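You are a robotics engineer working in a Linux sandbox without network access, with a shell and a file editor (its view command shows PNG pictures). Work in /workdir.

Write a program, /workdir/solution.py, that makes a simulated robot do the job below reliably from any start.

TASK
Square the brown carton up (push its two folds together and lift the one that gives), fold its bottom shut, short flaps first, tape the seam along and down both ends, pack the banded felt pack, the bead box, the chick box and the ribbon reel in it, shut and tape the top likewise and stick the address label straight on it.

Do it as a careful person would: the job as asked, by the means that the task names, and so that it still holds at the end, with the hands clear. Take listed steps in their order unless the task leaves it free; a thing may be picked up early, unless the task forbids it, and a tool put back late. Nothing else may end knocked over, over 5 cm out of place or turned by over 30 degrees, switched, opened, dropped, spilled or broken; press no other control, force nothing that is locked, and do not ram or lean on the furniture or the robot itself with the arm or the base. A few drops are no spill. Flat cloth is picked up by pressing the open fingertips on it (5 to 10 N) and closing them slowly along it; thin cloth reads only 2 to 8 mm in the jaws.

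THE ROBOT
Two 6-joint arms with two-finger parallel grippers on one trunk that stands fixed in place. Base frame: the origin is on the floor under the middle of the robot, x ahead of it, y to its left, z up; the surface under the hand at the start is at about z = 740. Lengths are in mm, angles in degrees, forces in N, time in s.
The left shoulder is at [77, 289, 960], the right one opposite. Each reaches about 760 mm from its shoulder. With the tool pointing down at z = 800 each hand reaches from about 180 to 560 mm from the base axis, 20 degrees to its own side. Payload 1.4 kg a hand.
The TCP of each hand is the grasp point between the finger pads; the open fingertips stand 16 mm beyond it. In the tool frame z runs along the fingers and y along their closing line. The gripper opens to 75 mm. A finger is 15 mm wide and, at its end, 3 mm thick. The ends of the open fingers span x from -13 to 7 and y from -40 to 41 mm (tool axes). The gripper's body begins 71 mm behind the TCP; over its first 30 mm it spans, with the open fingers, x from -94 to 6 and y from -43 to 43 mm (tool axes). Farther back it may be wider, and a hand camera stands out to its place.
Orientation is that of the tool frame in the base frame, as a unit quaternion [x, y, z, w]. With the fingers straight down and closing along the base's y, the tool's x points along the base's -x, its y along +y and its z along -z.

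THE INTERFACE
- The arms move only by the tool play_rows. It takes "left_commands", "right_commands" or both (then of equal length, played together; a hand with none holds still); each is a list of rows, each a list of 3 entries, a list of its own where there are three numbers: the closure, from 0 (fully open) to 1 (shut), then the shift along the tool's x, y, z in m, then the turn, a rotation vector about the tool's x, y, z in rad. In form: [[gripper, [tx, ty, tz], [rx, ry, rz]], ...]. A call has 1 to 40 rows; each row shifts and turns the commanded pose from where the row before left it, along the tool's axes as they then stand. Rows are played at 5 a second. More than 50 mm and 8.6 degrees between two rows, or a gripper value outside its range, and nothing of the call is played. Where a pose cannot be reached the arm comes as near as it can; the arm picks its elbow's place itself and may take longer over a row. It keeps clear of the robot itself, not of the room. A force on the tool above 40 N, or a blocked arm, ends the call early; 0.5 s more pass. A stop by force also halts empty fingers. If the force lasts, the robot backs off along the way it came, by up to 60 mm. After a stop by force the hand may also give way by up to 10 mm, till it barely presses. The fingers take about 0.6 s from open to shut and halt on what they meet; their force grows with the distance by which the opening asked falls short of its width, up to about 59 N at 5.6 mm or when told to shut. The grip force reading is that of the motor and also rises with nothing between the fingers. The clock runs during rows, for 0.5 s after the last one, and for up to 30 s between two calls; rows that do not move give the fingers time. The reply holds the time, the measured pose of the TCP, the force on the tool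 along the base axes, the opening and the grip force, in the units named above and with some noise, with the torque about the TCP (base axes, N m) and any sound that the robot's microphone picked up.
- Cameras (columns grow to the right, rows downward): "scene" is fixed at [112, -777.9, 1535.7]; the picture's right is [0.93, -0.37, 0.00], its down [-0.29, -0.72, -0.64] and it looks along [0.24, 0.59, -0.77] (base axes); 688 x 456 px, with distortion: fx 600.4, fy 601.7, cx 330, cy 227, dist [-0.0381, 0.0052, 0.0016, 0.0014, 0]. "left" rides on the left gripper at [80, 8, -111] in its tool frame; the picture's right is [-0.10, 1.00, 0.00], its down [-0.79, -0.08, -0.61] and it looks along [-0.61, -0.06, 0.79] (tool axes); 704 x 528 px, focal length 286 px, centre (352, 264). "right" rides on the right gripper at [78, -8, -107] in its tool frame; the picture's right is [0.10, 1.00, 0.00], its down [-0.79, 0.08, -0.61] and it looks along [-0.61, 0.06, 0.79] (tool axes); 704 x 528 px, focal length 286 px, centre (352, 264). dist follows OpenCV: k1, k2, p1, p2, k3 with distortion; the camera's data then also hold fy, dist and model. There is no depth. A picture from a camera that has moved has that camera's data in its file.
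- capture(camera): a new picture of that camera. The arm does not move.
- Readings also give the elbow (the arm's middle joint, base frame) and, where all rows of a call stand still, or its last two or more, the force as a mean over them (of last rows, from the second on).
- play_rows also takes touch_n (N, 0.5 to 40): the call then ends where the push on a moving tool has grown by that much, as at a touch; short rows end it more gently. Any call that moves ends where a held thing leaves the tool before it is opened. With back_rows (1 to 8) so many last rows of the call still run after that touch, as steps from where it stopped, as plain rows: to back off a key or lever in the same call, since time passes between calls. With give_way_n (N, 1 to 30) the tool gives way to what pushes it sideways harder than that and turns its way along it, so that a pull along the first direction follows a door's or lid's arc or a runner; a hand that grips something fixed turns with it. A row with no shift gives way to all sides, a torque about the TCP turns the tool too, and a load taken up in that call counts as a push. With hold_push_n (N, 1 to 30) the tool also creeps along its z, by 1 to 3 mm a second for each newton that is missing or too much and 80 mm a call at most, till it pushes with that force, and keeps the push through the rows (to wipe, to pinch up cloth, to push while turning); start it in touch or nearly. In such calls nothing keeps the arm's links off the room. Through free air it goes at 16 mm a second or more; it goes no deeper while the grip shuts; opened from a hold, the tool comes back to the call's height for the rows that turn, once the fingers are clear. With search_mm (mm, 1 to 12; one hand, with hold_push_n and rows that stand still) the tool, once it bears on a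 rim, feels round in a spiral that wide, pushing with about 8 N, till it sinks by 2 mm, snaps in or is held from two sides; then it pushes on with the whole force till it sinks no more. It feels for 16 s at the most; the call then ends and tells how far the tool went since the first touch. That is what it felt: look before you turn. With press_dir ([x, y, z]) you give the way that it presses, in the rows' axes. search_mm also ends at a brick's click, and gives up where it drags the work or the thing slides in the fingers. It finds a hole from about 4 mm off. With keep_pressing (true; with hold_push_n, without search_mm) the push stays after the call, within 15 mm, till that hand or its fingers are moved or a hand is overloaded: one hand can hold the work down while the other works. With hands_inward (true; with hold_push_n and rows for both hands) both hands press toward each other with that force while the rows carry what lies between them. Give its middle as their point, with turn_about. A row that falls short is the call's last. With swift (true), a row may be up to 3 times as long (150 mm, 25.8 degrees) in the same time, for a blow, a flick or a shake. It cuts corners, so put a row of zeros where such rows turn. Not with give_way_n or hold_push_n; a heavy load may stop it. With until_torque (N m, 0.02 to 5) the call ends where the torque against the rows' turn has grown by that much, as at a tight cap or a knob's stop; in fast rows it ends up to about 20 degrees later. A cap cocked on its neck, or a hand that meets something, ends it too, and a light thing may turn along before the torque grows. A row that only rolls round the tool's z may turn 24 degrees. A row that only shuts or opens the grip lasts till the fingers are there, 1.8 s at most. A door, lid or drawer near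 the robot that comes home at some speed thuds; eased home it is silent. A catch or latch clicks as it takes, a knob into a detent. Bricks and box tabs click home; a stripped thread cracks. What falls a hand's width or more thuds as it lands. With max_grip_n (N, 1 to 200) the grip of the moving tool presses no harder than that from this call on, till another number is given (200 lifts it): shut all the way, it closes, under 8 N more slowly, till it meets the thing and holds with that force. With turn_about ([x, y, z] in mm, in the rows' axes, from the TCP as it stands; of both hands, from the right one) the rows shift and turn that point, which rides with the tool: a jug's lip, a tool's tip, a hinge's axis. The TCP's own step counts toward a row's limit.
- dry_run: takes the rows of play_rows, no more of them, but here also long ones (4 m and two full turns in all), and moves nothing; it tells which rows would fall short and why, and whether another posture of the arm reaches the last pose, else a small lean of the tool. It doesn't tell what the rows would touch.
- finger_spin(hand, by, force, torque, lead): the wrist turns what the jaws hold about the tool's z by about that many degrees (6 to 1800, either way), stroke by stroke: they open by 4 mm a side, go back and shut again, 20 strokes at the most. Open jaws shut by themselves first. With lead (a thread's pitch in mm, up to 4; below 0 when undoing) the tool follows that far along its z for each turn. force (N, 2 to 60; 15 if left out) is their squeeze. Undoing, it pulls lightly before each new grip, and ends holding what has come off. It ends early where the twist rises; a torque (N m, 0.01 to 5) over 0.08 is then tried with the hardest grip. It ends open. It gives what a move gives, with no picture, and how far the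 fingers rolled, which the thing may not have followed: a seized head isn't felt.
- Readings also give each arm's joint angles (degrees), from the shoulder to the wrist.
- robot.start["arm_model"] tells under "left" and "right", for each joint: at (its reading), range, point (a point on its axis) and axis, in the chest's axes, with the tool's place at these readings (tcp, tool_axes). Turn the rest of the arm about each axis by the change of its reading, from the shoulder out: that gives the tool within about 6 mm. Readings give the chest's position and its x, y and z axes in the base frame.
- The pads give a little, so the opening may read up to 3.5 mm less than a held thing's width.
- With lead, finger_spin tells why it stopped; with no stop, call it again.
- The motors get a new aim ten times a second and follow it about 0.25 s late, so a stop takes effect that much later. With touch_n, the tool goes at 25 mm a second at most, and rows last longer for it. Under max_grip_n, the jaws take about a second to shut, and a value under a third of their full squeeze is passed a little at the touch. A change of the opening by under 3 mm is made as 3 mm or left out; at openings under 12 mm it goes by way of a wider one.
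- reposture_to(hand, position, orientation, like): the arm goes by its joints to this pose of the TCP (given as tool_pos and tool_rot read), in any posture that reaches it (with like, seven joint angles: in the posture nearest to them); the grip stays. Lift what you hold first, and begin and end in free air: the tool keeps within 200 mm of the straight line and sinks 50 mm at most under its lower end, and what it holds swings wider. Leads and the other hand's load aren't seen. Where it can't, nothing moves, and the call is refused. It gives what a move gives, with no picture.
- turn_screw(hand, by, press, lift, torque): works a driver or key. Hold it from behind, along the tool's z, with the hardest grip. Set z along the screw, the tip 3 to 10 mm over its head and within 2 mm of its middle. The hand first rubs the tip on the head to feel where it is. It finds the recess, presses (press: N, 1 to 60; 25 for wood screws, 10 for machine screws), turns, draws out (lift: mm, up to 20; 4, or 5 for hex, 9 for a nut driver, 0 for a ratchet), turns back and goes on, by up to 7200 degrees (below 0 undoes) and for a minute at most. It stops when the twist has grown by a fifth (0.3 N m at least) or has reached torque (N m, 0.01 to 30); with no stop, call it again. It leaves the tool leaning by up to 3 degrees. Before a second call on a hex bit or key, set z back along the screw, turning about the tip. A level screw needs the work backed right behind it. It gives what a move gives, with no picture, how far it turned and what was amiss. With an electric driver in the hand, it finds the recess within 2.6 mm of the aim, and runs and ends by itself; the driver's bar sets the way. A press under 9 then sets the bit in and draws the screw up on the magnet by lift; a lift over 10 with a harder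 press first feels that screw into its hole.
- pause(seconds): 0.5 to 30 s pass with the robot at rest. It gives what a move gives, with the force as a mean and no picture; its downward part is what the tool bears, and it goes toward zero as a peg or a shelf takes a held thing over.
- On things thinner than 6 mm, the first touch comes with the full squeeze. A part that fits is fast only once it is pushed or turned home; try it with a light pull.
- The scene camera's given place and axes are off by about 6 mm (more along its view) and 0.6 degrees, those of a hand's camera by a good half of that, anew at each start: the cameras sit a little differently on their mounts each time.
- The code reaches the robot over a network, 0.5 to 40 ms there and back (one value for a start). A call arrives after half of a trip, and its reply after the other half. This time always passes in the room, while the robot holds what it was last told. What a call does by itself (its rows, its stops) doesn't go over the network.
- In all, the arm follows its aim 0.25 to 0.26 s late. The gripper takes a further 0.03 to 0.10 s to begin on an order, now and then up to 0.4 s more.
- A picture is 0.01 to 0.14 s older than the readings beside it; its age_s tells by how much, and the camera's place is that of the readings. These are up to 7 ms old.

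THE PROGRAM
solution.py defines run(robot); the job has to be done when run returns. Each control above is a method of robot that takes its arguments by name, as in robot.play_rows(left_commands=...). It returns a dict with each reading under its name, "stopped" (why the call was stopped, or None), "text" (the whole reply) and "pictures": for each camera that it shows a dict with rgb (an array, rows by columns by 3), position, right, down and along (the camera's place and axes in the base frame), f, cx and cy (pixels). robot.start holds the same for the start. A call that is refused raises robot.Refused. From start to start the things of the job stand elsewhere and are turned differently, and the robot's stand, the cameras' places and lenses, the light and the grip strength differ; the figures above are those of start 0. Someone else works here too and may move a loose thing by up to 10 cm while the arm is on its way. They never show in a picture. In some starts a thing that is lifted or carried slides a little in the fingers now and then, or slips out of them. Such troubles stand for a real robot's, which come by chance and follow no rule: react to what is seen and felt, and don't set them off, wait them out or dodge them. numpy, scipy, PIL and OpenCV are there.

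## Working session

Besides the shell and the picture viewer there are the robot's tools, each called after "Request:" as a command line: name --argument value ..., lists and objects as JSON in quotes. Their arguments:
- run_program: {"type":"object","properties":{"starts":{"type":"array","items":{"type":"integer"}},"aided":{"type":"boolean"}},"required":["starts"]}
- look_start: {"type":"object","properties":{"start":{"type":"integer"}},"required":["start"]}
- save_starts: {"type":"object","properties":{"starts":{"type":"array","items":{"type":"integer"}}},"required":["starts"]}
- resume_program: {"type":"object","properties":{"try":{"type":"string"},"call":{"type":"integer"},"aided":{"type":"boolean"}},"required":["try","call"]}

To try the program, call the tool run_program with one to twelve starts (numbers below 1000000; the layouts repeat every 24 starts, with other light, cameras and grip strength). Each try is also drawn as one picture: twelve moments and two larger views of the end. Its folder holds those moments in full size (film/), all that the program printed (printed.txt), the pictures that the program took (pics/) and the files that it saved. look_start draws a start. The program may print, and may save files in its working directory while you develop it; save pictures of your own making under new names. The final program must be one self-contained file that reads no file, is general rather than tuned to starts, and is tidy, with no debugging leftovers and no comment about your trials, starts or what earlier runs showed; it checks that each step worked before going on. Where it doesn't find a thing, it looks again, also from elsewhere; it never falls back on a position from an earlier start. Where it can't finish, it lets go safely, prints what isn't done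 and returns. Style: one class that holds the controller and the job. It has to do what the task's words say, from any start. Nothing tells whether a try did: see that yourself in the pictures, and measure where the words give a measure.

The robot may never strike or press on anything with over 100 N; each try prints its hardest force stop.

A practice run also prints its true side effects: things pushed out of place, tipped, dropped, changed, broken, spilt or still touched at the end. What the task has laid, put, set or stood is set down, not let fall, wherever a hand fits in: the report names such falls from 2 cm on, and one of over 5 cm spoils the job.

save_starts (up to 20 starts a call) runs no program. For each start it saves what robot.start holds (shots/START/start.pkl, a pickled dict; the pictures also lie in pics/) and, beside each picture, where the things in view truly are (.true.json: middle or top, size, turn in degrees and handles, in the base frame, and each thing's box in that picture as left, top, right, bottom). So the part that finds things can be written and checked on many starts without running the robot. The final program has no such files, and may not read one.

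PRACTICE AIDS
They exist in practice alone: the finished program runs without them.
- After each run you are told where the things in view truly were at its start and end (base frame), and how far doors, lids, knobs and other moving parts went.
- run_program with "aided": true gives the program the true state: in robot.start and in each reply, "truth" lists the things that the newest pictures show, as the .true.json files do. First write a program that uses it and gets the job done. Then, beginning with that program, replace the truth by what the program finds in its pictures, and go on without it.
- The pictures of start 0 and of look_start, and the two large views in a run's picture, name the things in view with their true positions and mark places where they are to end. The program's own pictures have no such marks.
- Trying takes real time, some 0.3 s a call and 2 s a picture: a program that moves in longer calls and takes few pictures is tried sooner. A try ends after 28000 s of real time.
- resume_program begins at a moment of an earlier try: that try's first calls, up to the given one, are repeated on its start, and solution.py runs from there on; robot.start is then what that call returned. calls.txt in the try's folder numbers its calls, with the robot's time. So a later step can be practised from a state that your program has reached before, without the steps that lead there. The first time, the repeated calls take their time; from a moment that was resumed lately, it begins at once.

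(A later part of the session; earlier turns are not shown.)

```bash
cd /workdir; sed -i 's/^class Any(float):/class Any(float):\n    __array_ufunc__=None/' dev.py; sed -i 's/^class Any(float):/class Any:\n    def __init__(s,v): s.v=v\n    def __repr__(s): return "any"/' dev.py; ./fk.sh 200 | grep -v '^k' | uniq | cut -c1-150 | tail -n 42
```

```text
[629.0, 25.0, 757.0] 136.0 [450 170 758]
   right cost 10.4 margin 13 z [0.06 0.16 -0.98] [0.06 0.16 -0.98] x [0.94 -0.34 -0.00] [0.94 -0.34 0.00] steps [0 0]
177 382.1 right bead box [3 -0 12] 0.0
 no way right
   knot 0 reach 0 free 0 apart 0 rigid 0 margin -18 gap -99 arms -99 [61 78 13 94 90 -120]
   knot 1 reach 0 free 0 apart 0 rigid 0 margin -18 gap -99 arms -99 [61 84 13 89 90 -120]
   knot 2 reach 0 free 0 apart 0 rigid 0 margin -18 gap -99 arms -99 [61 86 13 87 90 -120]
 no way right
   knot 0 reach 0 free 0 apart 0 rigid 0 margin -18 gap -99 arms -99 [54 80 13 93 90 33]
   knot 1 reach 0 free 0 apart 0 rigid 0 margin -18 gap -99 arms -99 [54 84 13 88 90 33]
   knot 2 reach 0 free 0 apart 0 rigid 0 margin -18 gap -99 arms -99 [54 86 13 86 90 33]
 no way right
   knot 0 reach 0 free 0 apart 0 rigid 0 margin -18 gap -99 arms -99 [62 79 13 94 90 -99]
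   knot 1 reach 0 free 0 apart 0 rigid 0 margin -18 gap -99 arms -99 [62 84 13 89 90 -99]
   knot 2 reach 0 free 0 apart 0 rigid 0 margin -18 gap -99 arms -99 [62 86 13 87 90 -99]
 no way right
   knot 0 reach 0 free 0 apart 0 rigid 0 margin -18 gap -99 arms -99 [56 80 13 93 90 15]
   knot 1 reach 0 free 0 apart 0 rigid 0 margin -18 gap -99 arms -99 [56 84 13 88 90 15]
   knot 2 reach 0 free 0 apart 0 rigid 0 margin -18 gap -99 arms -99 [56 86 13 86 90 15]
 no way right
   knot 0 reach 0 free 0 apart 0 rigid 0 margin -18 gap -99 arms -99 [62 79 13 94 90 -79]
   knot 1 reach 0 free 0 apart 0 rigid 0 margin -18 gap -99 arms -99 [62 84 13 89 90 -79]
   knot 2 reach 0 free 0 apart 0 rigid 0 margin -18 gap -99 arms -99 [62 86 13 87 90 -79]
 no way right
   knot 0 reach 0 free 0 apart 0 rigid 0 margin -18 gap -99 arms -99 [57 80 13 93 90 -4]
   knot 1 reach 0 free 0 apart 0 rigid 0 margin -18 gap -99 arms -99 [57 84 13 88 90 -4]
   knot 2 reach 0 free 0 apart 0 rigid 0 margin -18 gap -99 arms -99 [57 86 13 86 90 -4]
 no way right
   knot 0 reach 0 free 0 apart 0 rigid 0 margin -18 gap -99 arms -99 [61 79 13 93 90 -60]
   knot 1 reach 0 free 0 apart 0 rigid 0 margin -18 gap -99 arms -99 [61 84 13 88 90 -60]
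   knot 2 reach 0 free 0 apart 0 rigid 0 margin -18 gap -99 arms -99 [61 86 13 86 90 -60]
Traceback (most recent call last):
  File "/workdir/dev.py", line 128, in run
    try: f(robot)
         ~^^^^^^^
  File "/workdir/solution.py", line 9, in run
    g.set_down(hand,name,grip,spots); g.snap(hand); print(g.T[name]['centre'],g.T[name]['yaw'],f0(g.blocks[name][0]))
    ~~~~~~~~~~^^^^^^^^^^^^^^^^^^^^^^
  File "/workdir/core.py", line 1069, in set_down
    raise Trouble(f"there is no room for the {name}")
dev.Trouble: there is no room for the bead box
```

```bash
cd /workdir; cat > /tmp/s9.py <<'E'
import sys; sys.path.insert(0,'/workdir')
from x3 import *
for k in range(24):
    g=Dev(None,None,at=k); g.true_things(); out=[]
    if 'brown carton' in g.T:
        o,R=g.true_flat(); g.blocks['carton']=(o+R@A(75,0,6),R,A(185,124,6))
    for n in GOODS:
        s=''
        for h in SIDE:
            w=g.plan_pick(h,n,g.blocks[n],64)
            if w: R=g.pose(h,w['q'][2])[1]; s+='%s c%3.0f t%2.0f r%2.0f m%2.0f '%(h[0],w['cost'],np.degrees(np.arccos(-R[2,2])),abs(np.degrees(np.arcsin(R[2,1]))),margin(w['q']).min())
            if w and w['cost']<30: break
        out.append('%-38s'%s)
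    print('%2d'%k,*out,sep='|')
E
cd /tmp; OMP_NUM_THREADS=1 python3 s9.py
```

```text
 0|l c  9 t16 r 0 m46                    |l c  5 t 8 r 0 m31                    |l c 17 t28 r 0 m64                    |l c 13 t20 r 0 m22                    
 1|l c  1 t 0 r 0 m34                    |l c  1 t 0 r 0 m32                    |l c 42 t41 r 8 m27                    |l c  1 t 0 r 0 m34                    
 2|l c  7 t12 r 0 m46                    |l c  1 t 0 r 0 m38                    |l c 18 t36 r 0 m16                    |l c  1 t 0 r 0 m40                    
 3|l c  1 t 0 r 0 m21                    |l c 13 t24 r 0 m29                    |l c  1 t 0 r 0 m21                    |l c  1 t 0 r 0 m35                    
 4|l c  0 t 0 r 0 m21                    |l c  1 t 0 r 0 m33                    |l c  1 t 0 r 0 m24                    |l c  1 t 0 r 0 m42                    
 5|l c  4 t 8 r 0 m14                    |l c  5 t 8 r 0 m30                    |l c 35 t49 r 7 m14                    |l c  0 t 0 r 0 m28                    
 6|l c  0 t 0 r 0 m27                    |l c  1 t 0 r 0 m41                    |l c  1 t 0 r 0 m22                    |l c  0 t 0 r 0 m27                    
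 7|l c  1 t 0 r 0 m32                    |l c  1 t 0 r 0 m32                    |l c 16 t28 r 0 m54                    |l c  0 t 0 r 0 m23                    
 8|l c  1 t 0 r 0 m43                    |l c  1 t 0 r 0 m38                    |l c  1 t 0 r 0 m23                    |l c  0 t 0 r 0 m24                    
 9|l c  9 t12 r 0 m 9                    |l c  1 t 0 r 0 m34                    |l c  1 t 0 r 0 m40                    |l c  3 t 4 r 0 m12                    
10|l c  1 t 0 r 0 m41                    |r c 11 t12 r 0 m31                    |l c  8 t12 r 0 m 7                    |l c  1 t 0 r 0 m18                    
11|l c  0 t 0 r 0 m20                    |l c  8 t16 r 0 m20                    |r c 23 t44 r 0 m15                    |l c  1 t 0 r 0 m32                    
12|l c 12 t20 r 0 m52                    |l c  1 t 0 r 0 m10                    |l c 11 t16 r 0 m 9                    |l c  0 t 0 r 0 m20                    
13|l c  1 t 0 r 0 m41                    |l c  7 t 8 r 0 m44                    |l c  1 t 0 r 0 m23                    |l c  1 t 0 r 0 m38                    
14|                                      |l c 20 t19 r10 m19                    |l c  1 t 0 r 0 m14                    |l c  1 t 0 r 0 m33                    
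15|l c  9 t16 r 0 m23                    |l c  7 t12 r 0 m11                    |r c 10 t20 r 0 m22                    |l c  1 t 0 r 0 m35                    
16|l c  6 t 8 r 0 m18                    |l c  4 t 8 r 0 m19                    |l c  3 t 4 r 0 m11                    |l c  1 t 0 r 0 m35                    
17|l c  0 t 0 r 0 m22                    |l c  0 t 0 r 0 m26                    |l c 31 t32 r 0 m 5 r c 32 t37 r 8 m11 |l c  1 t 0 r 0 m35                    
18|l c  1 t 0 r 0 m30                    |l c  2 t 0 r 0 m22                    |l c  1 t 0 r 0 m38                    |l c  1 t 0 r 0 m42                    
19|l c  0 t 0 r 0 m28                    |l c  1 t 0 r 0 m30                    |l c  1 t 0 r 0 m36                    |l c  1 t 0 r 0 m38                    
20|l c  6 t 4 r 0 m 9                    |l c 21 t40 r 0 m13                    |l c  1 t 0 r 0 m32                    |l c  1 t 0 r 0 m42                    
21|l c  1 t 0 r 0 m38                    |l c 13 t24 r 0 m54                    |l c  1 t 0 r 0 m13                    |l c  1 t 0 r 0 m35                    
22|l c 32 t48 r 0 m 2 r c 14 t28 r 0 m15 |l c  4 t 4 r 0 m 9                    |l c  1 t 0 r 0 m26                    |l c  0 t 0 r 0 m15                    
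23|l c  1 t 0 r 0 m32                    |l c  6 t 8 r 0 m 8                    |l c  1 t 0 r 0 m28                    |l c  1 t 0 r 0 m42                    
```

```bash
cd /workdir; sed -i "s/hand,=g.best_hand(lambda h:g.plan_pick(h,name,g.blocks\[name\],60));/hand='left';/; s/g.pick('left',name,0)/g.pick('left',name,8)/" solution.py; ./fk.sh 200 | grep -v '^k' | uniq | cut -c1-150 | tail -n 42
```

```text
   left cost 41.7 margin 21 z [0.58 -0.31 -0.75] [0.58 -0.31 -0.75] x [-0.55 0.53 -0.64] [-0.55 0.53 -0.64] steps [0 0]
162 359.7 left chick box [3 0 15] 0.0
   left cost 2.8 margin 46 z [0.65 -0.00 -0.76] [0.65 -0.00 -0.76] x [-0.76 0.00 -0.65] [-0.76 0.00 -0.65] steps [0 0]
[629.0, 25.0, 757.0] 136.0 [450 170 758]
   left cost 10.9 margin 48 z [0.20 -0.07 -0.98] [0.20 -0.07 -0.98] x [-0.92 0.33 -0.21] [-0.92 0.33 -0.21] steps [0 0]
176 375.6 left bead box [3 0 16] 0.0
   left cost 5.9 margin 52 z [0.21 0.00 -0.98] [0.21 0.00 -0.98] x [-0.98 0.00 -0.21] [-0.98 0.00 -0.21] steps [0 0]
[372.0, 131.0, 754.0] 160.0 [350 180 754]
   right cost 5.2 margin 15 z [0.20 0.23 -0.95] [0.24 0.19 -0.95] x [-0.62 -0.72 -0.31] [-0.75 -0.59 -0.31] steps [0 4 4 4 0]
193 395.1 BOX [404 -98 790] az139  bbf:90 btf:1 fbf:90 ftf:1 lbf:90 rbf:90
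   left cost 1.2 margin 35 z [0.00 -0.00 -1.00] [0.00 -0.00 -1.00] x [-0.17 -0.98 -0.00] [-0.17 -0.98 -0.00] steps [0 0]
201 406.1 felt pack [3 0 16] 0.0
   left cost 23.7 margin 14 z [0.39 -0.02 -0.92] [0.24 0.19 -0.95] x [-0.53 0.81 -0.25] [-0.62 0.79 0.00] steps [5 0 0 5 0 5 0 0]
213 422.8 felt [-310 182 13] 121; bead [-174 153 14] 201; chick [90 240 17] 177; ribbon [-238 293 12] 144;
   left cost 15.1 margin 25 z [-0.14 0.00 -0.99] [-0.14 -0.00 -0.99] x [-0.99 0.00 0.14] [-0.99 0.00 0.14] steps [0 0]
220 432.3 bead box [3 -0 16] 0.0
   left cost 8.4 margin 22 z [0.48 -0.16 -0.86] [0.24 0.19 -0.95] x [-0.46 0.79 -0.40] [-0.62 0.79 0.00] steps [5 5 0 5 0 5 0 5]
232 447.4 felt [-310 182 13] 121; bead [-174 153 14] 201; chick [90 240 17] 177; ribbon [-238 293 12] 144;
   left cost 5.3 margin 34 z [0.14 0.00 -0.99] [0.14 -0.00 -0.99] x [-0.99 0.00 -0.14] [-0.99 0.00 -0.14] steps [0 0]
239 456.3 chick box [4 -0 20] 0.0
   left cost 16.7 margin 18 z [0.04 -0.51 -0.86] [-0.24 -0.19 -0.95] x [-0.66 0.63 -0.40] [-0.62 0.79 0.00] steps [5 5 0 5 0 5 5 0]
251 471.2 felt [-310 182 13] 121; bead [-174 153 14] 201; chick [90 240 17] 177; ribbon [-238 293 12] 144;
   left cost 0.5 margin 31 z [0.00 -0.00 -1.00] [-0.00 0.00 -1.00] x [-1.00 0.03 -0.00] [-1.00 0.03 0.00] steps [0 0]
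258 479.9 ribbon reel [-1 0 15] 0.0
   left cost 8.2 margin 15 z [0.04 -0.51 -0.86] [-0.24 -0.19 -0.95] x [-0.66 0.63 -0.40] [-0.62 0.79 -0.00] steps [5 5 5 0 0 5 0 5]
270 494.8 felt [-310 182 13] 121; bead [-174 153 14] 201; chick [90 240 17] 177; ribbon [-238 293 12] 144;
   right cost 5.3 margin 14 z [0.24 0.19 -0.95] [0.20 0.24 -0.95] x [-0.75 -0.59 -0.31] [-0.61 -0.73 -0.31] steps [0 4 4 4 0]
280 508.7 BOX [404 -98 790] az139  bbf:90 btf:1 fbf:90 ftf:1 lbf:90 rbf:90
280 508.7 felt [-310 182 13] 121; bead [-174 153 14] 201; chick [90 240 17] 177; ribbon [-238 293 12] 144;
```

Request:
resume_program --try "080_start1" --call 154 --aided true

```text
start 1: the program ran to its end; ended at 418 s after 52 calls; force stops 0; side effects: none; picture: runs/081_start1/film.png
truly, at the start (base frame, mm): brown carton middle [433.0, -105.0, 742.0], turned -90.0 degrees; banded felt pack middle [288.0, 242.0, 753.0], turned 80.0 degrees; brown carton inside top [391.0, -105.0, 818.0], turned -90.0 degrees; bead box middle [372.0, 131.0, 754.0], turned 160.0 degrees; chick box middle [629.0, 25.0, 757.0], turned 136.0 degrees; ribbon reel middle [415.0, 279.0, 752.0], turned 103.0 degrees; address label middle [588.0, 155.0, 815.0], turned -90.0 degrees; brown carton left bottom flap middle [351.0, -70.0, 748.0], turned to 0.0 degrees (shut 90.0, open 0.0); brown carton front bottom flap middle [347.0, -105.0, 742.0], turned to 0.0 degrees (shut 90.0, open 0.0); brown carton left wall middle [433.0, -70.0, 748.0], turned to 2.0 degrees (shut 90.0, open 0.0); brown carton back bottom flap middle [347.0, -255.0, 751.0], turned to 0.0 degrees (shut 90.0, open 0.0); brown carton back wall middle [433.0, -255.0, 751.0], turned to 178.0 degrees (shut 90.0,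 open 0.0); brown carton right bottom flap middle [351.0, -290.0, 744.0], turned to -0.0 degrees (shut 90.0, open 0.0); brown carton left top flap middle [515.0, -70.0, 748.0], turned to 0.0 degrees (shut 90.0, open 0.0); brown carton front top flap middle [519.0, -105.0, 742.0], turned to 0.0 degrees (shut 90.0, open 0.0); brown carton right wall middle [433.0, -290.0, 744.0], turned to 2.0 degrees (shut 90.0, open 0.0)
truly, at the end (base frame, mm): banded felt pack middle [274.0, 242.0, 753.0], turned 81.0 degrees; bead box middle [355.0, 179.0, 754.0], turned -179.0 degrees; chick box middle [454.0, 165.0, 757.0], turned 174.0 degrees; ribbon reel middle [415.0, 279.0, 752.0], turned 103.0 degrees; address label middle [588.0, 155.0, 815.0], turned -90.0 degrees; brown carton right top flap middle [297.0, 66.0, 872.0], turned to 0.0 degrees (shut 90.0, open 0.0); brown carton right wall middle [297.0, 67.0, 790.0], turned to 90.0 degrees (shut 90.0, open 0.0); brown carton back top flap middle [426.0, 26.0, 876.0], turned to 0.7 degrees (shut 90.0, open 0.0); brown carton back wall middle [426.0, 26.0, 790.0], turned to 90.0 degrees (shut 90.0, open 0.0); brown carton front top flap middle [306.0, -69.0, 876.0], turned to 0.8 degrees (shut 90.0, open 0.0); label feeder middle [614.0, 155.0, 777.0], turned -90.0 degrees; red tape gun middle [473.0, -536.0, 769.0], turned 35.0 degrees; brown carton left top flap middle [435.0, -109.0, 872.0], turned to 1.4 degrees (shut 90.0, open 0.0); brown carton left wall middle [435.0, -109.0, 790.0], turned to 90.0 degrees (shut 90.0, open 0.0)
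truly, parts that move: brown carton left bottom flap turns from 90 (shut) to 0 (open) degrees: 0 at the start, 0 to 90.7 on the way, 89.9 at the end; brown carton front bottom flap turns from 90 (shut) to 0 (open) degrees: 0 at the start, 0 to 90.3 on the way, 90.2 at the end; brown carton left wall turns from 90 (shut) to 0 (open) degrees: 2 at the start, 2 to 90 on the way, 90 at the end; brown carton back bottom flap turns from 90 (shut) to 0 (open) degrees: 0 at the start, 0 to 90.3 on the way, 90.1 at the end; brown carton back wall turns from 90 (shut) to 0 (open) degrees: 178 at the start, 90 to 178 on the way, 90 at the end; brown carton right bottom flap turns from 90 (shut) to 0 (open) degrees: -0 at the start, -0 to 90.7 on the way, 89.9 at the end; brown carton left top flap turns from 90 (shut) to 0 (open) degrees: 0 at the start, 0 to 1.4 on the way, 1.4 at the end; brown carton front top flap turns from 90 (shut) to 0 (open) degrees: 0 at the start, 0 to 0.8 on the way, 0.8 at the end
```

```bash
cd /workdir; grep -v '^k' runs/081_start1/log.txt | uniq | cut -c1-170 | tail -n 30
```

```text
   left cost 41.7 margin 21 z [0.58 -0.31 -0.75] [0.58 -0.31 -0.75] x [-0.55 0.53 -0.64] [-0.55 0.53 -0.64] steps [0 0]
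163 361.5 left chick box [4 -0 16] 41.1
   left cost 2.8 margin 46 z [0.65 -0.00 -0.76] [0.65 -0.00 -0.76] x [-0.76 0.00 -0.65] [-0.76 0.00 -0.65] steps [0 0]
[454.0, 165.0, 757.0] 174.0 [450 170 758]
   left cost 10.9 margin 48 z [0.20 -0.07 -0.98] [0.20 -0.07 -0.98] x [-0.92 0.33 -0.21] [-0.92 0.33 -0.21] steps [0 0]
178 380.3 left bead box [4 0 14] 44.0
   left cost 5.9 margin 53 z [0.21 -0.00 -0.98] [0.21 -0.00 -0.98] x [-0.98 0.00 -0.21] [-0.98 0.00 -0.21] steps [0 0]
[353.0, 180.0, 754.0] -180.0 [350 180 754]
   right cost 5.2 margin 15 z [0.20 0.23 -0.95] [0.24 0.19 -0.95] x [-0.62 -0.72 -0.31] [-0.75 -0.59 -0.31] steps [0 4 4 4 0]
196 400.7 BOX [366 -21 790] az128  bbf:90 btf:1 ftf:1 lbf:90 ltf:1 rw:90
   left cost 1.2 margin 35 z [0.00 -0.00 -1.00] [0.00 -0.00 -1.00] x [-0.17 -0.98 -0.00] [-0.17 -0.98 -0.00] steps [0 0]
Traceback (most recent call last):
  File "/workdir/dev.py", line 128, in run
    try: f(robot)
         ~^^^^^^^
  File "solution.py", line 12, in run
    grip=g.pick('left',name,8); g.say(name,f0(grip[0]),g.reading['left_grip_width']); g.watch=1; g.stow(name,grip); g.watch=0; g.snap('left','p_'+name[:4]); g.goods()
  File "/workdir/core.py", line 1046, in pick
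    raise Trouble(f"the fingers missed the {name}")
dev.Trouble: the fingers missed the felt pack
```

```bash
cd /workdir; python3 - <<'E'
from dev import *
for c in range(197,207):
    try: s=load_state(81,c); r=s['reading']; print(c,r['left_grip_width'],r['left_grip_force'],f0(r['left_tool_pos']),f0(s['blocks']['felt pack'][0]))
    except IndexError: pass
E
ls runs/081_start1/pics | tail -n 4; python3 tile.py o 2 1 $(ls runs/081_start1/pics/*.png | tail -n 1) runs/081_start1/film/11*.png
```

```text
197 58.8 0.1 [342 398 1050] [288 242 753]
198 74.7 0.0 [298 250 852] [288 242 753]
199 74.7 0.0 [298 250 852] [288 242 753]
200 74.7 0.1 [298 248 851] [288 242 753]
201 74.7 0.0 [299 249 812] [288 242 753]
202 75.1 0.3 [300 249 776] [288 242 753]
203 75.1 0.2 [300 248 775] [288 242 753]
204 0.0 39.6 [293 247 774] [288 242 753]
205 74.7 0.0 [300 246 778] [288 242 753]
206 74.7 0.1 [298 249 841] [288 242 753]
231_scene.json
231_scene.png
234_left.json
234_left.png
```

View /workdir/v/o.png

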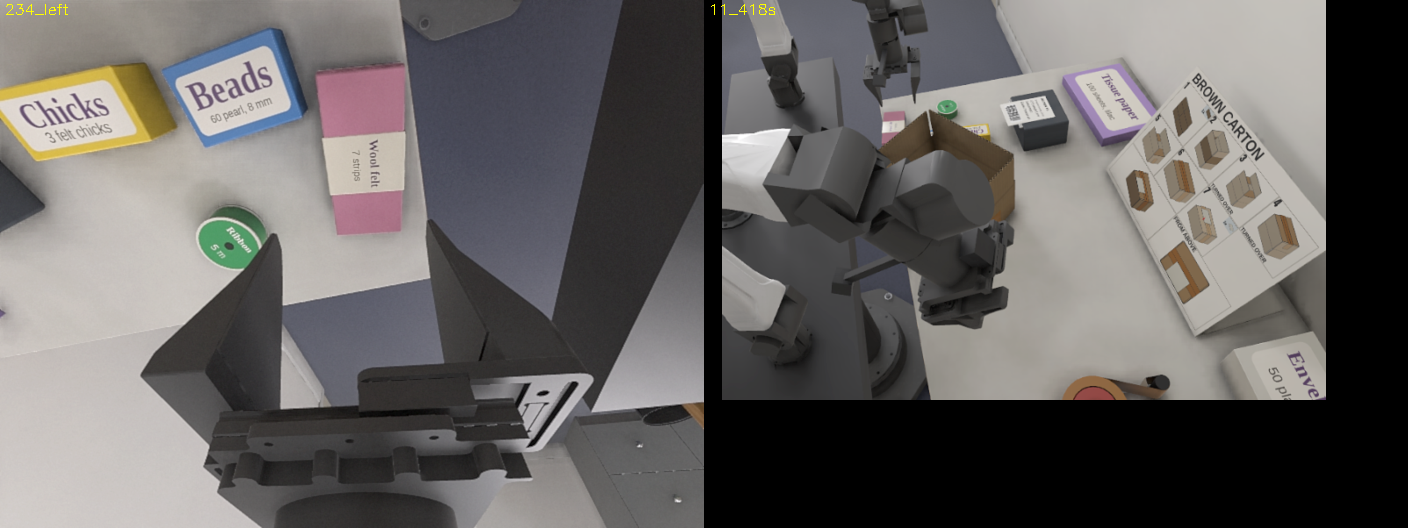

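```bash
cd /workdir; cat cal4.py; echo ------; cat cal3.py | head -70; cat runs/081_start1/pics/234_left.json | head -c 900
```

```text
from cal2 import *
np.set_printoptions(linewidth=200,precision=2,suppress=True)
for run in sys.argv[1:]:
    ds,c,Rc=prep(run); st=pickle.load(open('shots/%s/start.pkl'%run.split('start')[1],'rb'))
    D=A(-110,40,260,39.7,120.6,123.9,-106.2,256.5,44.9,48)
    P,N,I=outline(D); P=c+P@Rc.T
    for h in SIDE:
        dd=[d for d in ds if d['h']==h and d['fit']['rms']<0.3 and d['fit']['ok'].sum()>50]
        for d in dd:
            prev=[e for e in ds if e['h']==h and e['name']<d['name']]; d['dir']=np.sign(d['q']-prev[-1]['q']) if prev else np.zeros(6)
        for fl in (0.001,1):
            def res(x,full=False):
                a=x.reshape(6,6); out=[]
                for d in dd:
                    po=campose(d,h,a[0]+a[2]*d['tau']+a[3]*d['dir']+a[5]*np.tanh(d['tau']/.05),a[1],a[4]); f=d['fit']; ok=f['ok']
                    out.append(((project(d['pic'],P[ok],po)-f['q'][ok])*f['n'][ok]).sum(1))
                out=np.concatenate(out)
                if full: return out
                return np.r_[out/3,x/np.r_[[3]*6,[6]*3,[.4]*3,A(.1,.1,.1,.7,.7,.7)*fl,[.15*fl]*6,[20]*3,[.001]*3,[.15*fl]*6]*0.4]
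            r=least_squares(res,np.zeros(36),method='lm'); a=r.x.reshape(6,6)
            r=least_squares(res,r.x,loss='soft_l1',f_scale=0.3,x_scale='jac',max_nfev=20); a=r.x.reshape(6,6)
            q=np.delete(st[h+'_joint angles'],2); e=fk(h,q+a[0]+a[2]*grav(h,q))[0]+a[4,:3]-fk(h,q)[0]
            p,R=dd[0]['fk']; cl=R.T@(dd[0]['cam'][0]-p)
            print(run[-1],h,'rms %.2f'%np.sqrt(np.mean(np.clip(res(r.x,True),-3,3)**2)),*[n+f2(v) for n,v in zip(['off','cam','flex','dir','base','lash'],a) if fl==1 or n in('off','cam','base')],'| tcp err at start',f1(e),'mount',f1(cl+a[1,:3]))
------
from cal2 import *
np.set_printoptions(linewidth=200,precision=2,suppress=True)
def info(d,P):
    f=d['fit']; ok=f['ok']; c,R=f['pose']
    def r(x): return ((project(d['pic'],P[ok],(c+x[:3],Rot.from_rotvec(np.radians(x[3:])).as_matrix()@R))-f['q'][ok])*f['n'][ok]).sum(1)
    r0=r(np.zeros(6)); J=np.column_stack([(r(1e-3*e)-r0)/1e-3 for e in np.eye(6)]); w=1/(1+(r0/.5)**2)
    return J.T@(J*w[:,None])/w.sum()
def jac(d):
    c0,R0=d['cam']; h=d['h']; cols=[]
    for k in range(18):
        x=np.zeros(18); x[k]=1e-3; c,R=campose(d,h,x[:6],x[6:12],x[12:]); cols.append(np.r_[c-c0,np.degrees(Rot.from_matrix(R@R0.T).as_rotvec())]/1e-3)
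    return np.array(cols).T
for run in sys.argv[1:]:
    ds,c,Rc=prep(run); P,N,I=outline(D0); P=c+P@Rc.T
    for h in SIDE:
        dd=[d for d in ds if d['h']==h and d['fit']['rms']<0.3 and d['fit']['ok'].sum()>50]
        for i,d in enumerate(dd):
            w,V=np.linalg.eigh(info(d,P)); d['L']=(V*np.sqrt(np.clip(w,0,None))).T; d['J']=jac(d); d['y']=np.r_[d['fit']['x'][:3],np.degrees(d['fit']['x'][3:])]
            prev=[e for e in ds if e['h']==h and e['name']<d['name']]; d['dir']=np.sign(d['q']-prev[-1]['q']) if prev else np.zeros(6)
        F={'off':(lambda d:d['J'][:,:6],[3]*6),'cam':(lambda d:d['J'][:,6:12],[10]*3+[1]*3),'base':(lambda d:d['J'][:,12:],[10]*3+[1]*3),
           'flex':(lambda d:d['J'][:,:6]*d['tau'],[2]*6),'lash':(lambda d:d['J'][:,:6]*np.tanh(d['tau']/.03),[1]*6),'dir':(lambda d:d['J'][:,:6]*d['dir'],[1]*6),
           'gain':(lambda d:d['J'][:,:6]*(d['q']-A(0,20,90,60,90,0))/100,[3]*6)}
        for model in (['off','cam'],['off','cam','base'],['off','cam','flex'],['off','cam','lash'],['off','cam','dir'],['off','cam','gain'],['off','cam','base','flex','dir'],list(F)):
            M=[np.hstack([F[k][0](d) for k in model]) for d in dd]; pr=np.concatenate([F[k][1] for k in model])
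            Aa=np.vstack([d['L']@m for d,m in zip(dd,M)]); b=np.concatenate([d['L']@d['y'] for d in dd])
            x=np.linalg.lstsq(np.vstack([Aa,np.diag(0.3/pr)]),np.r_[b,0*pr],rcond=None)[0]
            E=np.array([d['y']-m@x for d,m in zip(dd,M)])
            print(run[-1],h,len(dd),'px %.2f'%np.sqrt(np.sum((Aa@x-b)**2)/len(dd)),'res',f1(E.std(0)),*[k+f1(x[6*i:6*i+6]) for i,k in enumerate(model)] if len(model)<6 else '')
{"position": [276.8, 172.5, 963.8], "right": [-0.9611, 0.276, 0.0088], "down": [0.2236, 0.7592, 0.6112], "along": [0.1621, 0.5895, -0.7914], "f": 286.0, "cx": 352.0, "cy": 264.0, "age_s": 0.028}
```

```bash
cd /workdir; cat cal2.py | head -40; python3 - <<'E'
import pickle,numpy as np
for k in(0,1,5,14):
    s=pickle.load(open('shots/%d/start.pkl'%k,'rb'))
    print(k,{c:{a:(np.round(b,3).tolist() if not isinstance(b,str) else b) for a,b in p.items() if a in('f','fy','cx','cy','dist','model','position')} for c,p in s['pictures'].items()},s['pictures']['scene']['rgb'].shape,s['pictures']['left']['rgb'].shape)
E
```

```text
from cal1 import *
def grav(h,q):
    p,R,(p2,p3,p4,w)=fk(h,q,True); s=SIDE[h]; Rz=rot(Z,-s*q[0]); R4=Rz@rot(Y,q[1]+q[2]+q[3])
    ms=[((p2+p3)/2,1.2,1),((p3+p4)/2,0.9,2),(w+R4@A(-50,0,-15),0.45,3),(w+R@A(0,0,5),0.35,4),(w+R@A(8,0,75),0.65,5)]
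    ax=[Z*-s,Rz@Y,Rz@Y,Rz@Y,R4@X*-s,R@Z*-s]; pt=[p2,p2,p3,p4,w,w]
    return np.array([sum(np.cross(c-pt[j],A(0,0,-9.81*m))@ax[j] for c,m,l in ms if l>=j) for j in range(6)])/1000
def campose(d,h,dq,cm,base=np.zeros(6)):
    q=d['q']; p,R=d['fk']; p1,R1=fk(h,q+dq); c,Rc=d['cam']
    cl,Rl=R.T@(c-p),R.T@Rc
    c,Rc=p1+R1@(cl+cm[:3]),R1@Rot.from_rotvec(np.radians(cm[3:])).as_matrix()@Rl
    B=Rot.from_rotvec(np.radians(base[3:])).as_matrix(); o=A(60,300*SIDE[h],920)
    return o+B@(c-o)+base[:3],B@Rc
def prep(run):
    ds,c,Rc=pickle.load(open(run+'/fits.pk','rb')); ds=[d for d in ds if d['fit'] and d['name'][0] in 'lr']
    for d in ds:
        h=d['h']={'l':'left','r':'right'}[d['name'][0]]; d['q']=np.delete(d['r'][h+'_joint angles'],2); d['fk']=fk(h,d['q']); d['cam']=cam_of(d['pic']); d['tau']=grav(h,d['q'])
    return ds,c,Rc
if __name__=='__main__':
  for run in sys.argv[1:]:
    ds,c,Rc=prep(run)
    for model in ('off','off+flex','off+flex+lash','off+flex+lash+base'):
        def unpack(x): return {h:x[i*30:i*30+30].reshape(5,6) for i,h in enumerate(SIDE)},x[60:70],x[70:73]
        use=np.array([1,1,'flex' in model,'lash' in model,'base' in model],float)
        def res(x,full=False):
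            pa,D,cp=unpack(x); P,N,I=outline(D0+D); P=c+A(cp[0],cp[1],0)+P@(Rc@rot(Z,cp[2])).T; out=[]
            for d in ds:
                a=pa[d['h']]*use[:,None]; po=campose(d,d['h'],a[0]+a[2]*d['tau']+a[3]*np.tanh(d['tau']/0.03),a[1],a[4]); f=d['fit']; ok=f['ok']
                out.append(((project(d['pic'],P[ok],po)-f['q'][ok])*f['n'][ok]).sum(1))
            if full: return out
            pr=np.tile(np.r_[[3]*6,[3]*3,[.5]*3,[2]*6,[1]*6,[5]*3,[1]*3],2)
            return np.r_[np.concatenate(out),x[:60]/pr,D/1,cp/0.3]
        r=least_squares(res,np.zeros(73),loss='soft_l1',f_scale=0.5,max_nfev=14)
        pa,D,cp=unpack(r.x); o=res(r.x,True)
        print(run,model,'rms',{h:round(float(np.sqrt(np.mean(np.clip(np.concatenate([e for e,d in zip(o,ds) if d['h']==h]),-4,4)**2))),2) for h in SIDE},'D',f1(D0+D),f1(cp))
        for h in SIDE: print('   ',h,*[n+f2(v) for n,v,u in zip(['off','cam','flex','lash','base'],pa[h],use) if u])
0 {'scene': {'position': [112.0, -777.9, 1535.7], 'f': 600.4, 'cx': 330.0, 'cy': 227.0, 'fy': 601.7, 'dist': [-0.038, 0.005, 0.002, 0.001, 0.0], 'model': 'radial'}, 'right': {'position': [246.8, -231.8, 1094.4], 'f': 286.0, 'cx': 352.0, 'cy': 264.0}, 'left': {'position': [231.4, 125.4, 1106.7], 'f': 286.0, 'cx': 352.0, 'cy': 264.0}} (456, 688, 3) (528, 704, 3)
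1 {'scene': {'position': [317.2, -655.8, 1578.6], 'f': 549.3, 'cx': 330.0, 'cy': 227.0, 'fy': 550.5, 'dist': [-0.038, 0.005, 0.002, 0.001, 0.0], 'model': 'radial'}, 'right': {'position': [229.3, -127.1, 1090.7], 'f': 286.0, 'cx': 352.0, 'cy': 264.0}, 'left': {'position': [218.7, 157.5, 1104.7], 'f': 286.0, 'cx': 352.0, 'cy': 264.0}} (456, 688, 3) (528, 704, 3)
5 {'scene': {'position': [74.7, -729.0, 1403.5], 'f': 600.5, 'cx': 330.0, 'cy': 227.0, 'fy': 601.8, 'dist': [-0.038, 0.005, 0.002, 0.001, 0.0], 'model': 'radial'}, 'right': {'position': [273.9, -180.7, 1066.5], 'f': 286.0, 'cx': 352.0, 'cy': 264.0}, 'left': {'position': [193.8, 453.4, 1066.2], 'f': 286.0, 'cx': 352.0, 'cy': 264.0}} (456, 688, 3) (528, 704, 3)
14 {'scene': {'position': [200.8, 607.1, 1674.3], 'f': 436.9, 'cx': 330.0, 'cy': 227.0, 'fy': 437.8, 'dist': [-0.038, 0.005, 0.002, 0.001, 0.0], 'model': 'radial'}, 'right': {'position': [263.5, -201.9, 1066.3], 'f': 286.0, 'cx': 352.0, 'cy': 264.0}, 'left': {'position': [211.6, 429.1, 1062.4], 'f': 286.0, 'cx': 352.0, 'cy': 264.0}} (456, 688, 3) (528, 704, 3)
```

```bash
cd /workdir; cat > /tmp/c1.py <<'E'
import sys,json; sys.path.insert(0,'/workdir')
from dev import *
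s=load_state(81,199); g=Dev(None,CAL1,at=(81,199)); j=json.load(open('/workdir/runs/081_start1/pics/234_left.json')); im=cv2.imread('/workdir/runs/081_start1/pics/234_left.png')
q=g.angles('left'); p,R=forward('left',q)[:2]; C=np.column_stack([j['right'],j['down'],j['along']]); m=g.mount_error['left']
p1,R1=g.pose('left'); c=p1+R1@(R.T@(A(*j['position'])-p)+m[:3]); C=R1@Rotation.from_rotvec(np.radians(m[3:])).as_matrix()@R.T@C
print(f1(q),f1(R.T@(A(*j['position'])-p)),f1(p1-p))
im=cv2.resize(im,None,fx=2,fy=2)
def pr(P): L=(P-c)@C; return (L[...,:2]/L[...,2:]*286+A(352,264)+.25)*2
for n,t in g.T.items():
    if n.replace('banded ','') in GOODS:
        h=A(*t['size'])/2; P=A(*t['centre'])+np.array(combinations(*[(-1,1)]*3)).T*h@turn(Z,t['yaw']).T; u=pr(P).round().astype(int)
        for a in range(8):
            for b in(1,2,4):
                if not a&b: cv2.line(im,tuple(u[a]),tuple(u[a|b]),(0,255,0),1)
for y in(-37.5,37.5):
    for x in(-13,7): cv2.circle(im,tuple(pr(p1+R1@A(x,y,16)).round().astype(int)),3,(0,0,255),-1)
cv2.imwrite('/workdir/v/o.png',im[:640,:1000])
E
python3 /tmp/c1.py
```

```text
[1.7 2.8 132.2 45.6 90.2 81.3] [79.7 8.0 -111.4] [-9.1 -3.0 -2.6]
```

View /workdir/v/o.png

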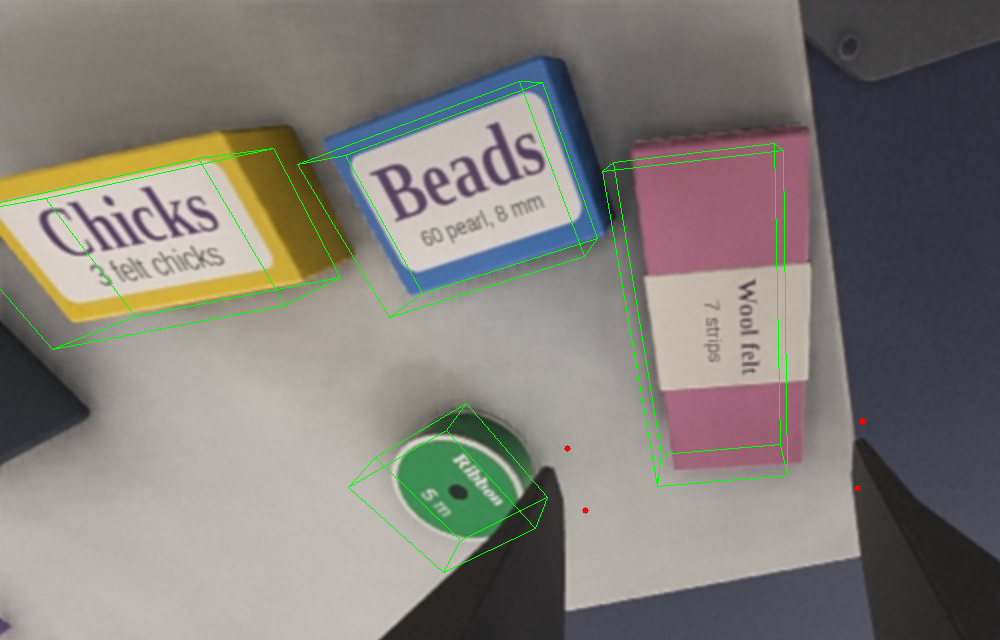

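```bash
cd /workdir; ls -d runs/008*; cat cal1.py; python3 - <<'E'
from cal2 import *
import glob
for run in sorted(glob.glob('runs/008*'))[:2]:
    ds,c,Rc=prep(run)
    for d in ds: print(run[-1],d['name'],f0(d['q']),'%.2f'%d['fit']['rms'],d['fit']['ok'].sum())
E
```

```text
runs/008_start0
runs/008_start1
from lib import *
from ortho import ortho
import glob,sys
from scipy.optimize import least_squares
from scipy.ndimage import map_coordinates
def brown(rgb):
    f=cv2.GaussianBlur(rgb.astype(np.float32),(0,0),0.8)
    # white balance on the greyish bright pixels
    s=f.sum(2); ch=(f[...,0]-f[...,2])/(s+1); m=(s>np.percentile(s,55))&(abs(ch)<0.09)
    w=np.median(f[m],0); f=f/w*150
    return f
def bmask(f):
    r,g,b=f[...,0],f[...,1],f[...,2]
    return (r-b>0.33*r)&(g>0.62*r)&(g<0.85*r)&(r>45)&(b>0.3*r)
def outline(D):
    e0,e1,e2,es,ws,wl,f0_,f1_,hs,hl=D
    zt=lambda e: 747+ (e+110)*5.3/150 if e<40 else 752.3
    segs=[]
    for s in(1,-1):
        segs+=[((f0_,s*ws),(es-3,s*ws),(0,s)),((es+3,s*wl),(f1_,s*wl),(0,s)),((f0_,s*(hs+3)),(f0_,s*ws),(-1,0)),((f1_,s*(hl+3)),(f1_,s*wl),(1,0))]
    segs+=[((e0,-hs+3),(e0,hs-3),(-1,0)),((e2,-hl+3),(e2,hl-3),(1,0))]
    P=[];N=[];I=[]
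    for k,(a,b,n) in enumerate(segs):
        m=[14,20,7,7,14,20,7,7,8,8][k]
        for t in np.linspace(0.06,0.94,m):
            p=np.array(a)*(1-t)+np.array(b)*t; P.append([p[0],p[1],zt(p[0])]); N.append([n[0],n[1],0]); I.append(k)
    return np.array(P),np.array(N,float),np.array(I)
D0=A(-110,40,260,40,121,124,-107,257,45,48)
def search(pic,f,M,P,N,pose,rng):
    uv=project(pic,P,pose); T=np.cross(Z,N); t=project(pic,P+T,pose)-uv; t/=np.linalg.norm(t,axis=1)[:,None]
    n=np.column_stack([t[:,1],-t[:,0]]); n*=np.sign(((project(pic,P+N,pose)-uv)*n).sum(1))[:,None]
    s=np.arange(-rng-4,rng+4.01,0.5); S=uv[:,None]+n[:,None]*s[None,:,None]
    H,W=M.shape; ins=(S[...,0]>1)&(S[...,0]<W-2)&(S[...,1]>1)&(S[...,1]<H-2)
    samp=lambda im: map_coordinates(im,[S[...,1],S[...,0]],order=1,mode='nearest')
    B=samp(f[...,0]-f[...,2]); m=samp(M.astype(np.float32)); V=samp(f.sum(2)/3)
    G=np.zeros_like(B); G[:,1:-1]=B[:,:-2]-B[:,2:]
    sc=G*np.roll(m,6,1)*(1-np.roll(m,-6,1))*np.roll(ins,8,1)*np.roll(ins,-8,1); sc[:,:8]=0; sc[:,-8:]=0
    k=sc.argmax(1); i=np.arange(len(k)); ok=sc[i,k]>4
    a,b,c=G[i,np.clip(k-1,0,None)],G[i,k],G[i,np.clip(k+1,0,len(s)-1)]
    d=s[k]+0.5*np.clip(0.5*(a-c)/np.minimum(a-2*b+c,-1e-3),-1,1)
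    q=uv+n*d[:,None]
    ok&=((P-pose[0])@pose[1][:,2]>30)
    if 'dist' not in pic:
        x=np.clip(q[:,0],0,W-1).astype(int); y=np.clip(q[:,1],0,H-1).astype(int); ok&=~GM[y,x]
    return q,n,ok
GM=np.zeros((528,704),np.uint8)
cv2.fillPoly(GM,[np.array([(270,215),(288,222),(280,350),(405,350),(410,220),(432,218),(490,290),(560,320),(600,380),(540,470),(470,528),(220,528),(125,380),(150,320),(225,270)])],1); GM=GM>0
def pnp(pic,P,N,piv):
    f=brown(pic['rgb']); M=bmask(f); c0,R0=cam_of(pic); x=np.zeros(6)
    def pose(x):
        d=Rot.from_rotvec(x[3:]).as_matrix(); return c0+x[:3],d@R0
    for rng,sc in((35,8),(25,4),(12,2),(5,1),(3,.5),(3,.5)):
        q,n,ok=search(pic,f,M,P,N,pose(x),rng)
        if ok.sum()<20: return None
        r=least_squares(lambda x:np.r_[((project(pic,P[ok],pose(x))-q[ok])*n[ok]).sum(1),x[:3]/15*sc/2,x[3:]/0.07*sc/2],x,loss='cauchy',f_scale=sc,x_scale=[1,1,1,.005,.005,.005]); x=r.x
    res=r.fun[:-6]; cov=np.linalg.inv(r.jac.T@r.jac)*0.16
    return dict(pose=pose(x),x=x,q=q,n=n,ok=ok,rms=np.median(abs(res)),sd=np.sqrt(np.diag(cov)))
def load(run):
    out=[]
    for fn in sorted(glob.glob(run+'/*.pkl')):
        d=pickle.load(open(fn,'rb')); d['name']=fn.split('/')[-1][:-4]; out.append(d)
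    return out
if __name__=='__main__':
    run=sys.argv[1]; ds=load(run)
    t=[t for d in ds for t in d['truth'] if t['name']=='brown carton'][0]
    c=A(*t['centre']); c[2]=0; Rc=rot(Z,t['yaw'])
    P,N,I=outline(D0); P=c+P@Rc.T; N=N@Rc.T
    for d in ds:
        r=pnp(d['pic'],P,N,c); d['fit']=r; d['rgb']=None
        if r is None: print(d['name'],'fail'); continue
        if len(sys.argv)>2: print(d['name'],r['ok'].sum(),'%.2f'%r['rms'],f1(r['x'][:3]),f1(np.degrees(r['x'][3:])),'sd',f1(r['sd'][:3]),f1(np.degrees(r['sd'][3:])), f0(np.delete(d['r'][{'l':'left','r':'right','s':'right'}[d['name'][0]]+'_joint angles'],2)))
    pickle.dump((ds,c,Rc),open(run+'/fits.pk','wb'))
0 l00 [46 28 78 48 64 13] 0.11 91
0 l01 [56 37 80 29 74 20] 0.11 83
0 l02 [56 38 68 46 78 36] 0.17 85
0 l03 [50 47 58 51 66 25] 0.12 83
0 l04 [53 55 46 53 67 10] 0.11 76
0 l05 [54 50 38 71 73 15] 0.11 87
0 l06 [39 56 37 74 49 -15] 0.16 87
0 l07 [41 38 61 62 55 -7] 0.12 91
0 l08 [35 44 64 56 46 9] 0.15 89
0 l09 [40 44 61 60 56 68] 0.11 81
0 l10 [40 44 70 48 53 70] 0.15 76
0 l11 [48 39 71 49 67 89] 0.23 75
0 l12 [44 40 68 56 62 112] 0.14 77
0 l13 [52 41 63 58 73 114] 0.10 75
0 l14 [53 47 62 54 74 112] 0.17 68
0 l15 [50 30 63 66 72 98] 0.13 86
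0 l16 [45 35 58 70 66 96] 0.12 87
0 l17 [53 57 37 72 75 101] 0.15 69
0 l18 [52 64 38 67 73 107] 0.15 64
0 l19 [48 60 33 77 67 105] 0.15 74
0 l20 [46 55 49 60 63 70] 0.11 58
0 l21 [44 32 87 34 60 50] 0.17 78
0 l22 [45 18 106 21 62 28] 0.15 91
0 l23 [53 40 76 42 58 -108] 0.14 67
0 l24 [46 35 77 49 53 -111] 0.15 89
0 l25 [50 29 76 54 63 -112] 0.11 91
0 l26 [56 33 57 69 72 -110] 0.19 103
0 l27 [52 54 29 83 64 -110] 0.11 88
0 r00 [7 28 85 80 90 10] 0.22 63
0 r01 [6 27 85 80 90 8] 0.23 61
0 r02 [16 32 86 76 100 24] 0.19 59
0 r03 [2 16 98 72 90 27] 0.20 73
0 r04 [-5 18 103 70 90 68] 0.09 57
0 r05 [-18 6 106 75 80 65] 0.09 57
0 r06 [-18 4 101 82 81 76] 0.08 60
0 r07 [-5 20 92 84 89 95] 0.19 57
0 r08 [-10 -14 121 69 86 80] 0.11 57
0 r09 [-11 -20 127 64 84 63] 0.15 65
0 r10 [-22 -1 126 57 78 66] 0.10 52
0 r11 [-21 -19 136 53 77 49] 0.16 62
0 r12 [-24 -5 114 71 74 31] 0.11 77
0 r13 [-8 -5 114 66 82 23] 0.11 79
0 r14 [-13 11 115 55 74 1] 0.14 59
0 r15 [-11 -6 104 80 77 -31] 0.18 87
0 r16 [-1 29 89 75 80 -16] 0.14 69
0 r17 [11 31 84 81 86 -34] 0.12 68
0 r18 [26 42 82 79 100 -19] 0.14 65
0 r19 [27 3 105 73 104 21] 0.12 70
0 r20 [34 -6 124 56 105 -13] 0.11 70
0 r21 [36 1 124 56 102 -46] 0.17 54
0 r22 [42 -7 114 77 103 -78] 0.13 82
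0 r23 [51 16 107 79 108 -101] 0.21 78
0 r24 [4 -19 116 75 83 -75] 0.17 73
0 r25 [4 -19 134 58 96 98] 0.15 55
0 r26 [-33 -35 132 75 73 88] 0.22 73
0 r27 [-47 10 116 76 66 73] 0.10 77
0 r28 [-36 18 114 66 68 62] 0.18 55
0 r29 [41 5 104 83 114 100] 0.10 85
1 l00 [54 -1 111 30 93 14] 0.15 93
1 l01 [54 19 103 18 90 -19] 0.12 71
1 l02 [54 29 88 28 88 -26] 0.12 68
1 l03 [51 28 70 54 88 -10] 0.12 82
1 l04 [52 50 55 46 91 5] 0.10 74
1 l05 [38 46 65 41 65 4] 0.09 83
1 l06 [38 48 50 59 70 19] 0.14 84
1 l07 [40 52 42 64 74 24] 0.15 80
1 l08 [28 47 48 69 57 -7] 0.11 90
1 l09 [25 32 83 41 52 7] 0.18 91
1 l10 [43 35 87 22 78 31] 0.20 77
1 l11 [43 27 94 26 83 73] 0.16 70
1 l12 [40 29 86 38 78 85] 0.11 74
1 l13 [42 21 81 53 81 95] 0.17 82
1 l14 [53 21 81 52 95 99] 0.14 80
1 l15 [48 36 77 44 93 104] 0.13 69
1 l16 [43 43 64 55 83 113] 0.15 64
1 l17 [42 49 62 53 81 106] 0.13 62
1 l18 [45 51 56 50 87 68] 0.14 57
1 l19 [35 29 75 52 71 72] 0.18 78
1 l20 [37 29 91 35 73 111] 0.16 71
1 l21 [20 24 111 16 48 84] 0.13 85
1 l22 [34 12 121 7 69 76] 0.09 75
1 l23 [26 12 129 1 57 105] 0.18 86
1 l24 [42 7 145 -23 82 106] 0.14 78
1 l25 [21 40 58 73 54 100] 0.14 90
1 l26 [34 56 35 77 69 96] 0.11 76
1 l27 [45 38 64 58 73 -102] 0.12 77
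1 l28 [50 13 106 25 81 -92] 0.08 86
1 r00 [8 23 82 69 84 37] 0.15 71
1 r01 [-2 18 89 68 76 52] 0.12 75
1 r02 [-2 21 100 57 78 88] 0.09 51
1 r03 [8 8 102 58 87 82] 0.11 69
1 r04 [8 13 94 67 87 97] 0.09 62
1 r05 [17 13 103 58 98 111] 0.07 54
1 r06 [-20 19 103 65 60 102] 0.10 67
1 r07 [-14 31 94 64 63 86] 0.15 54
1 r08 [-17 32 98 57 58 68] 0.16 52
1 r09 [-19 17 89 78 63 84] 0.09 65
1 r10 [-1 31 73 80 78 83] 0.10 60
1 r11 [31 17 83 75 107 74] 0.11 82
1 r12 [37 9 94 68 111 56] 0.10 88
1 r13 [34 27 86 62 106 -13] 0.12 64
1 r14 [35 33 80 66 102 -48] 0.13 51
1 r15 [28 42 61 82 94 -57] 0.12 53
1 r16 [38 27 74 82 103 -82] 0.09 72
1 r17 [17 12 87 71 85 -62] 0.09 68
1 r18 [6 21 73 80 78 -15] 0.13 82
1 r19 [-16 18 80 82 62 -8] 0.12 73
1 r20 [55 31 83 72 124 -14] 0.15 63
1 r21 [31 2 129 22 100 -37] 0.14 61
1 r22 [44 -14 133 39 109 -79] 0.09 71
1 r23 [-9 -20 140 34 57 -85] 0.09 70
1 r24 [13 -16 150 7 77 -49] 0.12 67
1 r25 [3 5 116 44 82 72] 0.10 68
1 r26 [-13 14 125 36 63 102] 0.09 51
1 r27 [-27 14 119 50 52 89] 0.12 65
1 r28 [-44 -27 141 59 47 45] 0.11 70
```

```bash
cd /workdir; python3 - <<'E'
import pickle,numpy as np,cv2
T=[]
for h in('left','right'):
  for k in range(12):
    s=pickle.load(open('shots/%d/start.pkl'%k,'rb')); im=s['pictures'][h]['rgb'][...,::-1]
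    c=im[185:325,235:470].copy(); c=(255*(c/255.)**.6).astype(np.uint8); cv2.putText(c,'%s%d %.1f'%(h[0],k,s[h+'_grip_width']),(2,12),0,.4,(0,0,255),1); T.append(c)
M=np.vstack([np.hstack(T[i:i+6]) for i in range(0,24,6)]); cv2.imwrite('v/o.png',M)
E
python3 cal4.py runs/008_start0 runs/008_start1 | cut -c1-330
```

```text
0 left rms 0.90 off[-0.52 0.84 -0.10 0.68 0.69 1.11] cam[-0.30 -0.34 6.84 0.12 -0.18 -0.04] base[-2.13 -2.05 5.12 0.00 -0.00 0.00] | tcp err at start [-1.1 2.1 1.4] mount [80.6 7.4 -104.9]
0 left rms 0.70 off[-0.63 0.62 0.50 0.18 0.30 1.03] cam[-0.36 -0.08 8.97 0.18 -0.14 -0.05] flex[-0.00 0.02 -0.10 0.66 1.27 0.04] dir[-0.13 -0.03 -0.02 0.01 -0.09 -0.01] base[-2.50 -1.78 7.93 0.00 -0.00 0.00] lash[-0.00 0.00 0.00 0.00 0.09 0.06] | tcp err at start [-0.8 1.6 3.8] mount [80.5 7.7 -102.8]
0 right rms 1.00 off[0.65 0.14 0.44 -0.97 2.31 0.85] cam[11.12 1.28 -12.51 -0.02 -0.42 -0.07] base[3.71 2.62 -2.31 0.00 -0.00 0.00] | tcp err at start [6.7 0.4 -5.6] mount [89.6 -7.0 -120.1]
0 right rms 0.59 off[0.55 -0.02 1.99 -1.45 2.32 0.61] cam[8.53 3.16 -10.23 0.23 -0.01 0.00] flex[0.00 -0.04 -0.32 0.48 -2.71 -0.13] dir[-0.17 -0.03 -0.02 -0.00 -0.09 -0.03] base[-1.24 2.57 0.11 0.00 -0.00 0.00] lash[0.00 -0.00 0.00 0.10 0.11 -0.49] | tcp err at start [3.5 0.1 -1.6] mount [87.0 -5.1 -117.8]
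1 left rms 0.99 off[-1.39 0.88 -0.00 -1.26 -0.17 -0.90] cam[-3.61 -3.27 -2.15 -0.24 0.17 0.02] base[-13.17 -8.39 0.87 0.00 -0.00 0.00] | tcp err at start [-4.7 -4.9 -4.0] mount [76.5 5.1 -113.3]
1 left rms 0.86 off[-1.22 -1.47 1.04 -0.93 -0.28 -0.83] cam[-3.29 -1.92 -0.89 -0.10 0.13 0.01] flex[-0.00 0.09 -0.04 0.37 0.45 -0.01] dir[-0.03 -0.01 -0.02 -0.02 0.00 0.02] base[-8.80 -10.94 -4.08 0.00 -0.00 0.00] lash[-0.00 -0.00 0.00 -0.00 0.28 -0.02] | tcp err at start [-6.2 -5.8 -3.7] mount [76.8 6.4 -112.1]
1 right rms 0.63 off[-0.08 -0.75 0.52 -5.53 0.48 0.76] cam[-4.33 0.26 6.04 -0.08 -0.05 0.06] base[-21.67 1.47 -0.17 -0.00 0.00 -0.00] | tcp err at start [-2.8 11.4 -1.3] mount [76.7 -7.6 -104.8]
1 right rms 0.51 off[-0.00 -1.14 0.65 -5.63 0.51 0.84] cam[-3.99 -0.08 4.88 -0.13 -0.11 0.05] flex[-0.00 0.05 0.03 0.11 0.21 0.05] dir[-0.12 -0.01 -0.00 -0.02 -0.05 -0.04] base[-19.32 1.81 0.40 -0.00 -0.00 -0.00] lash[0.00 -0.00 0.00 0.03 0.08 0.06] | tcp err at start [-1.3 11.7 -1.8] mount [77.1 -7.9 -105.9]
```

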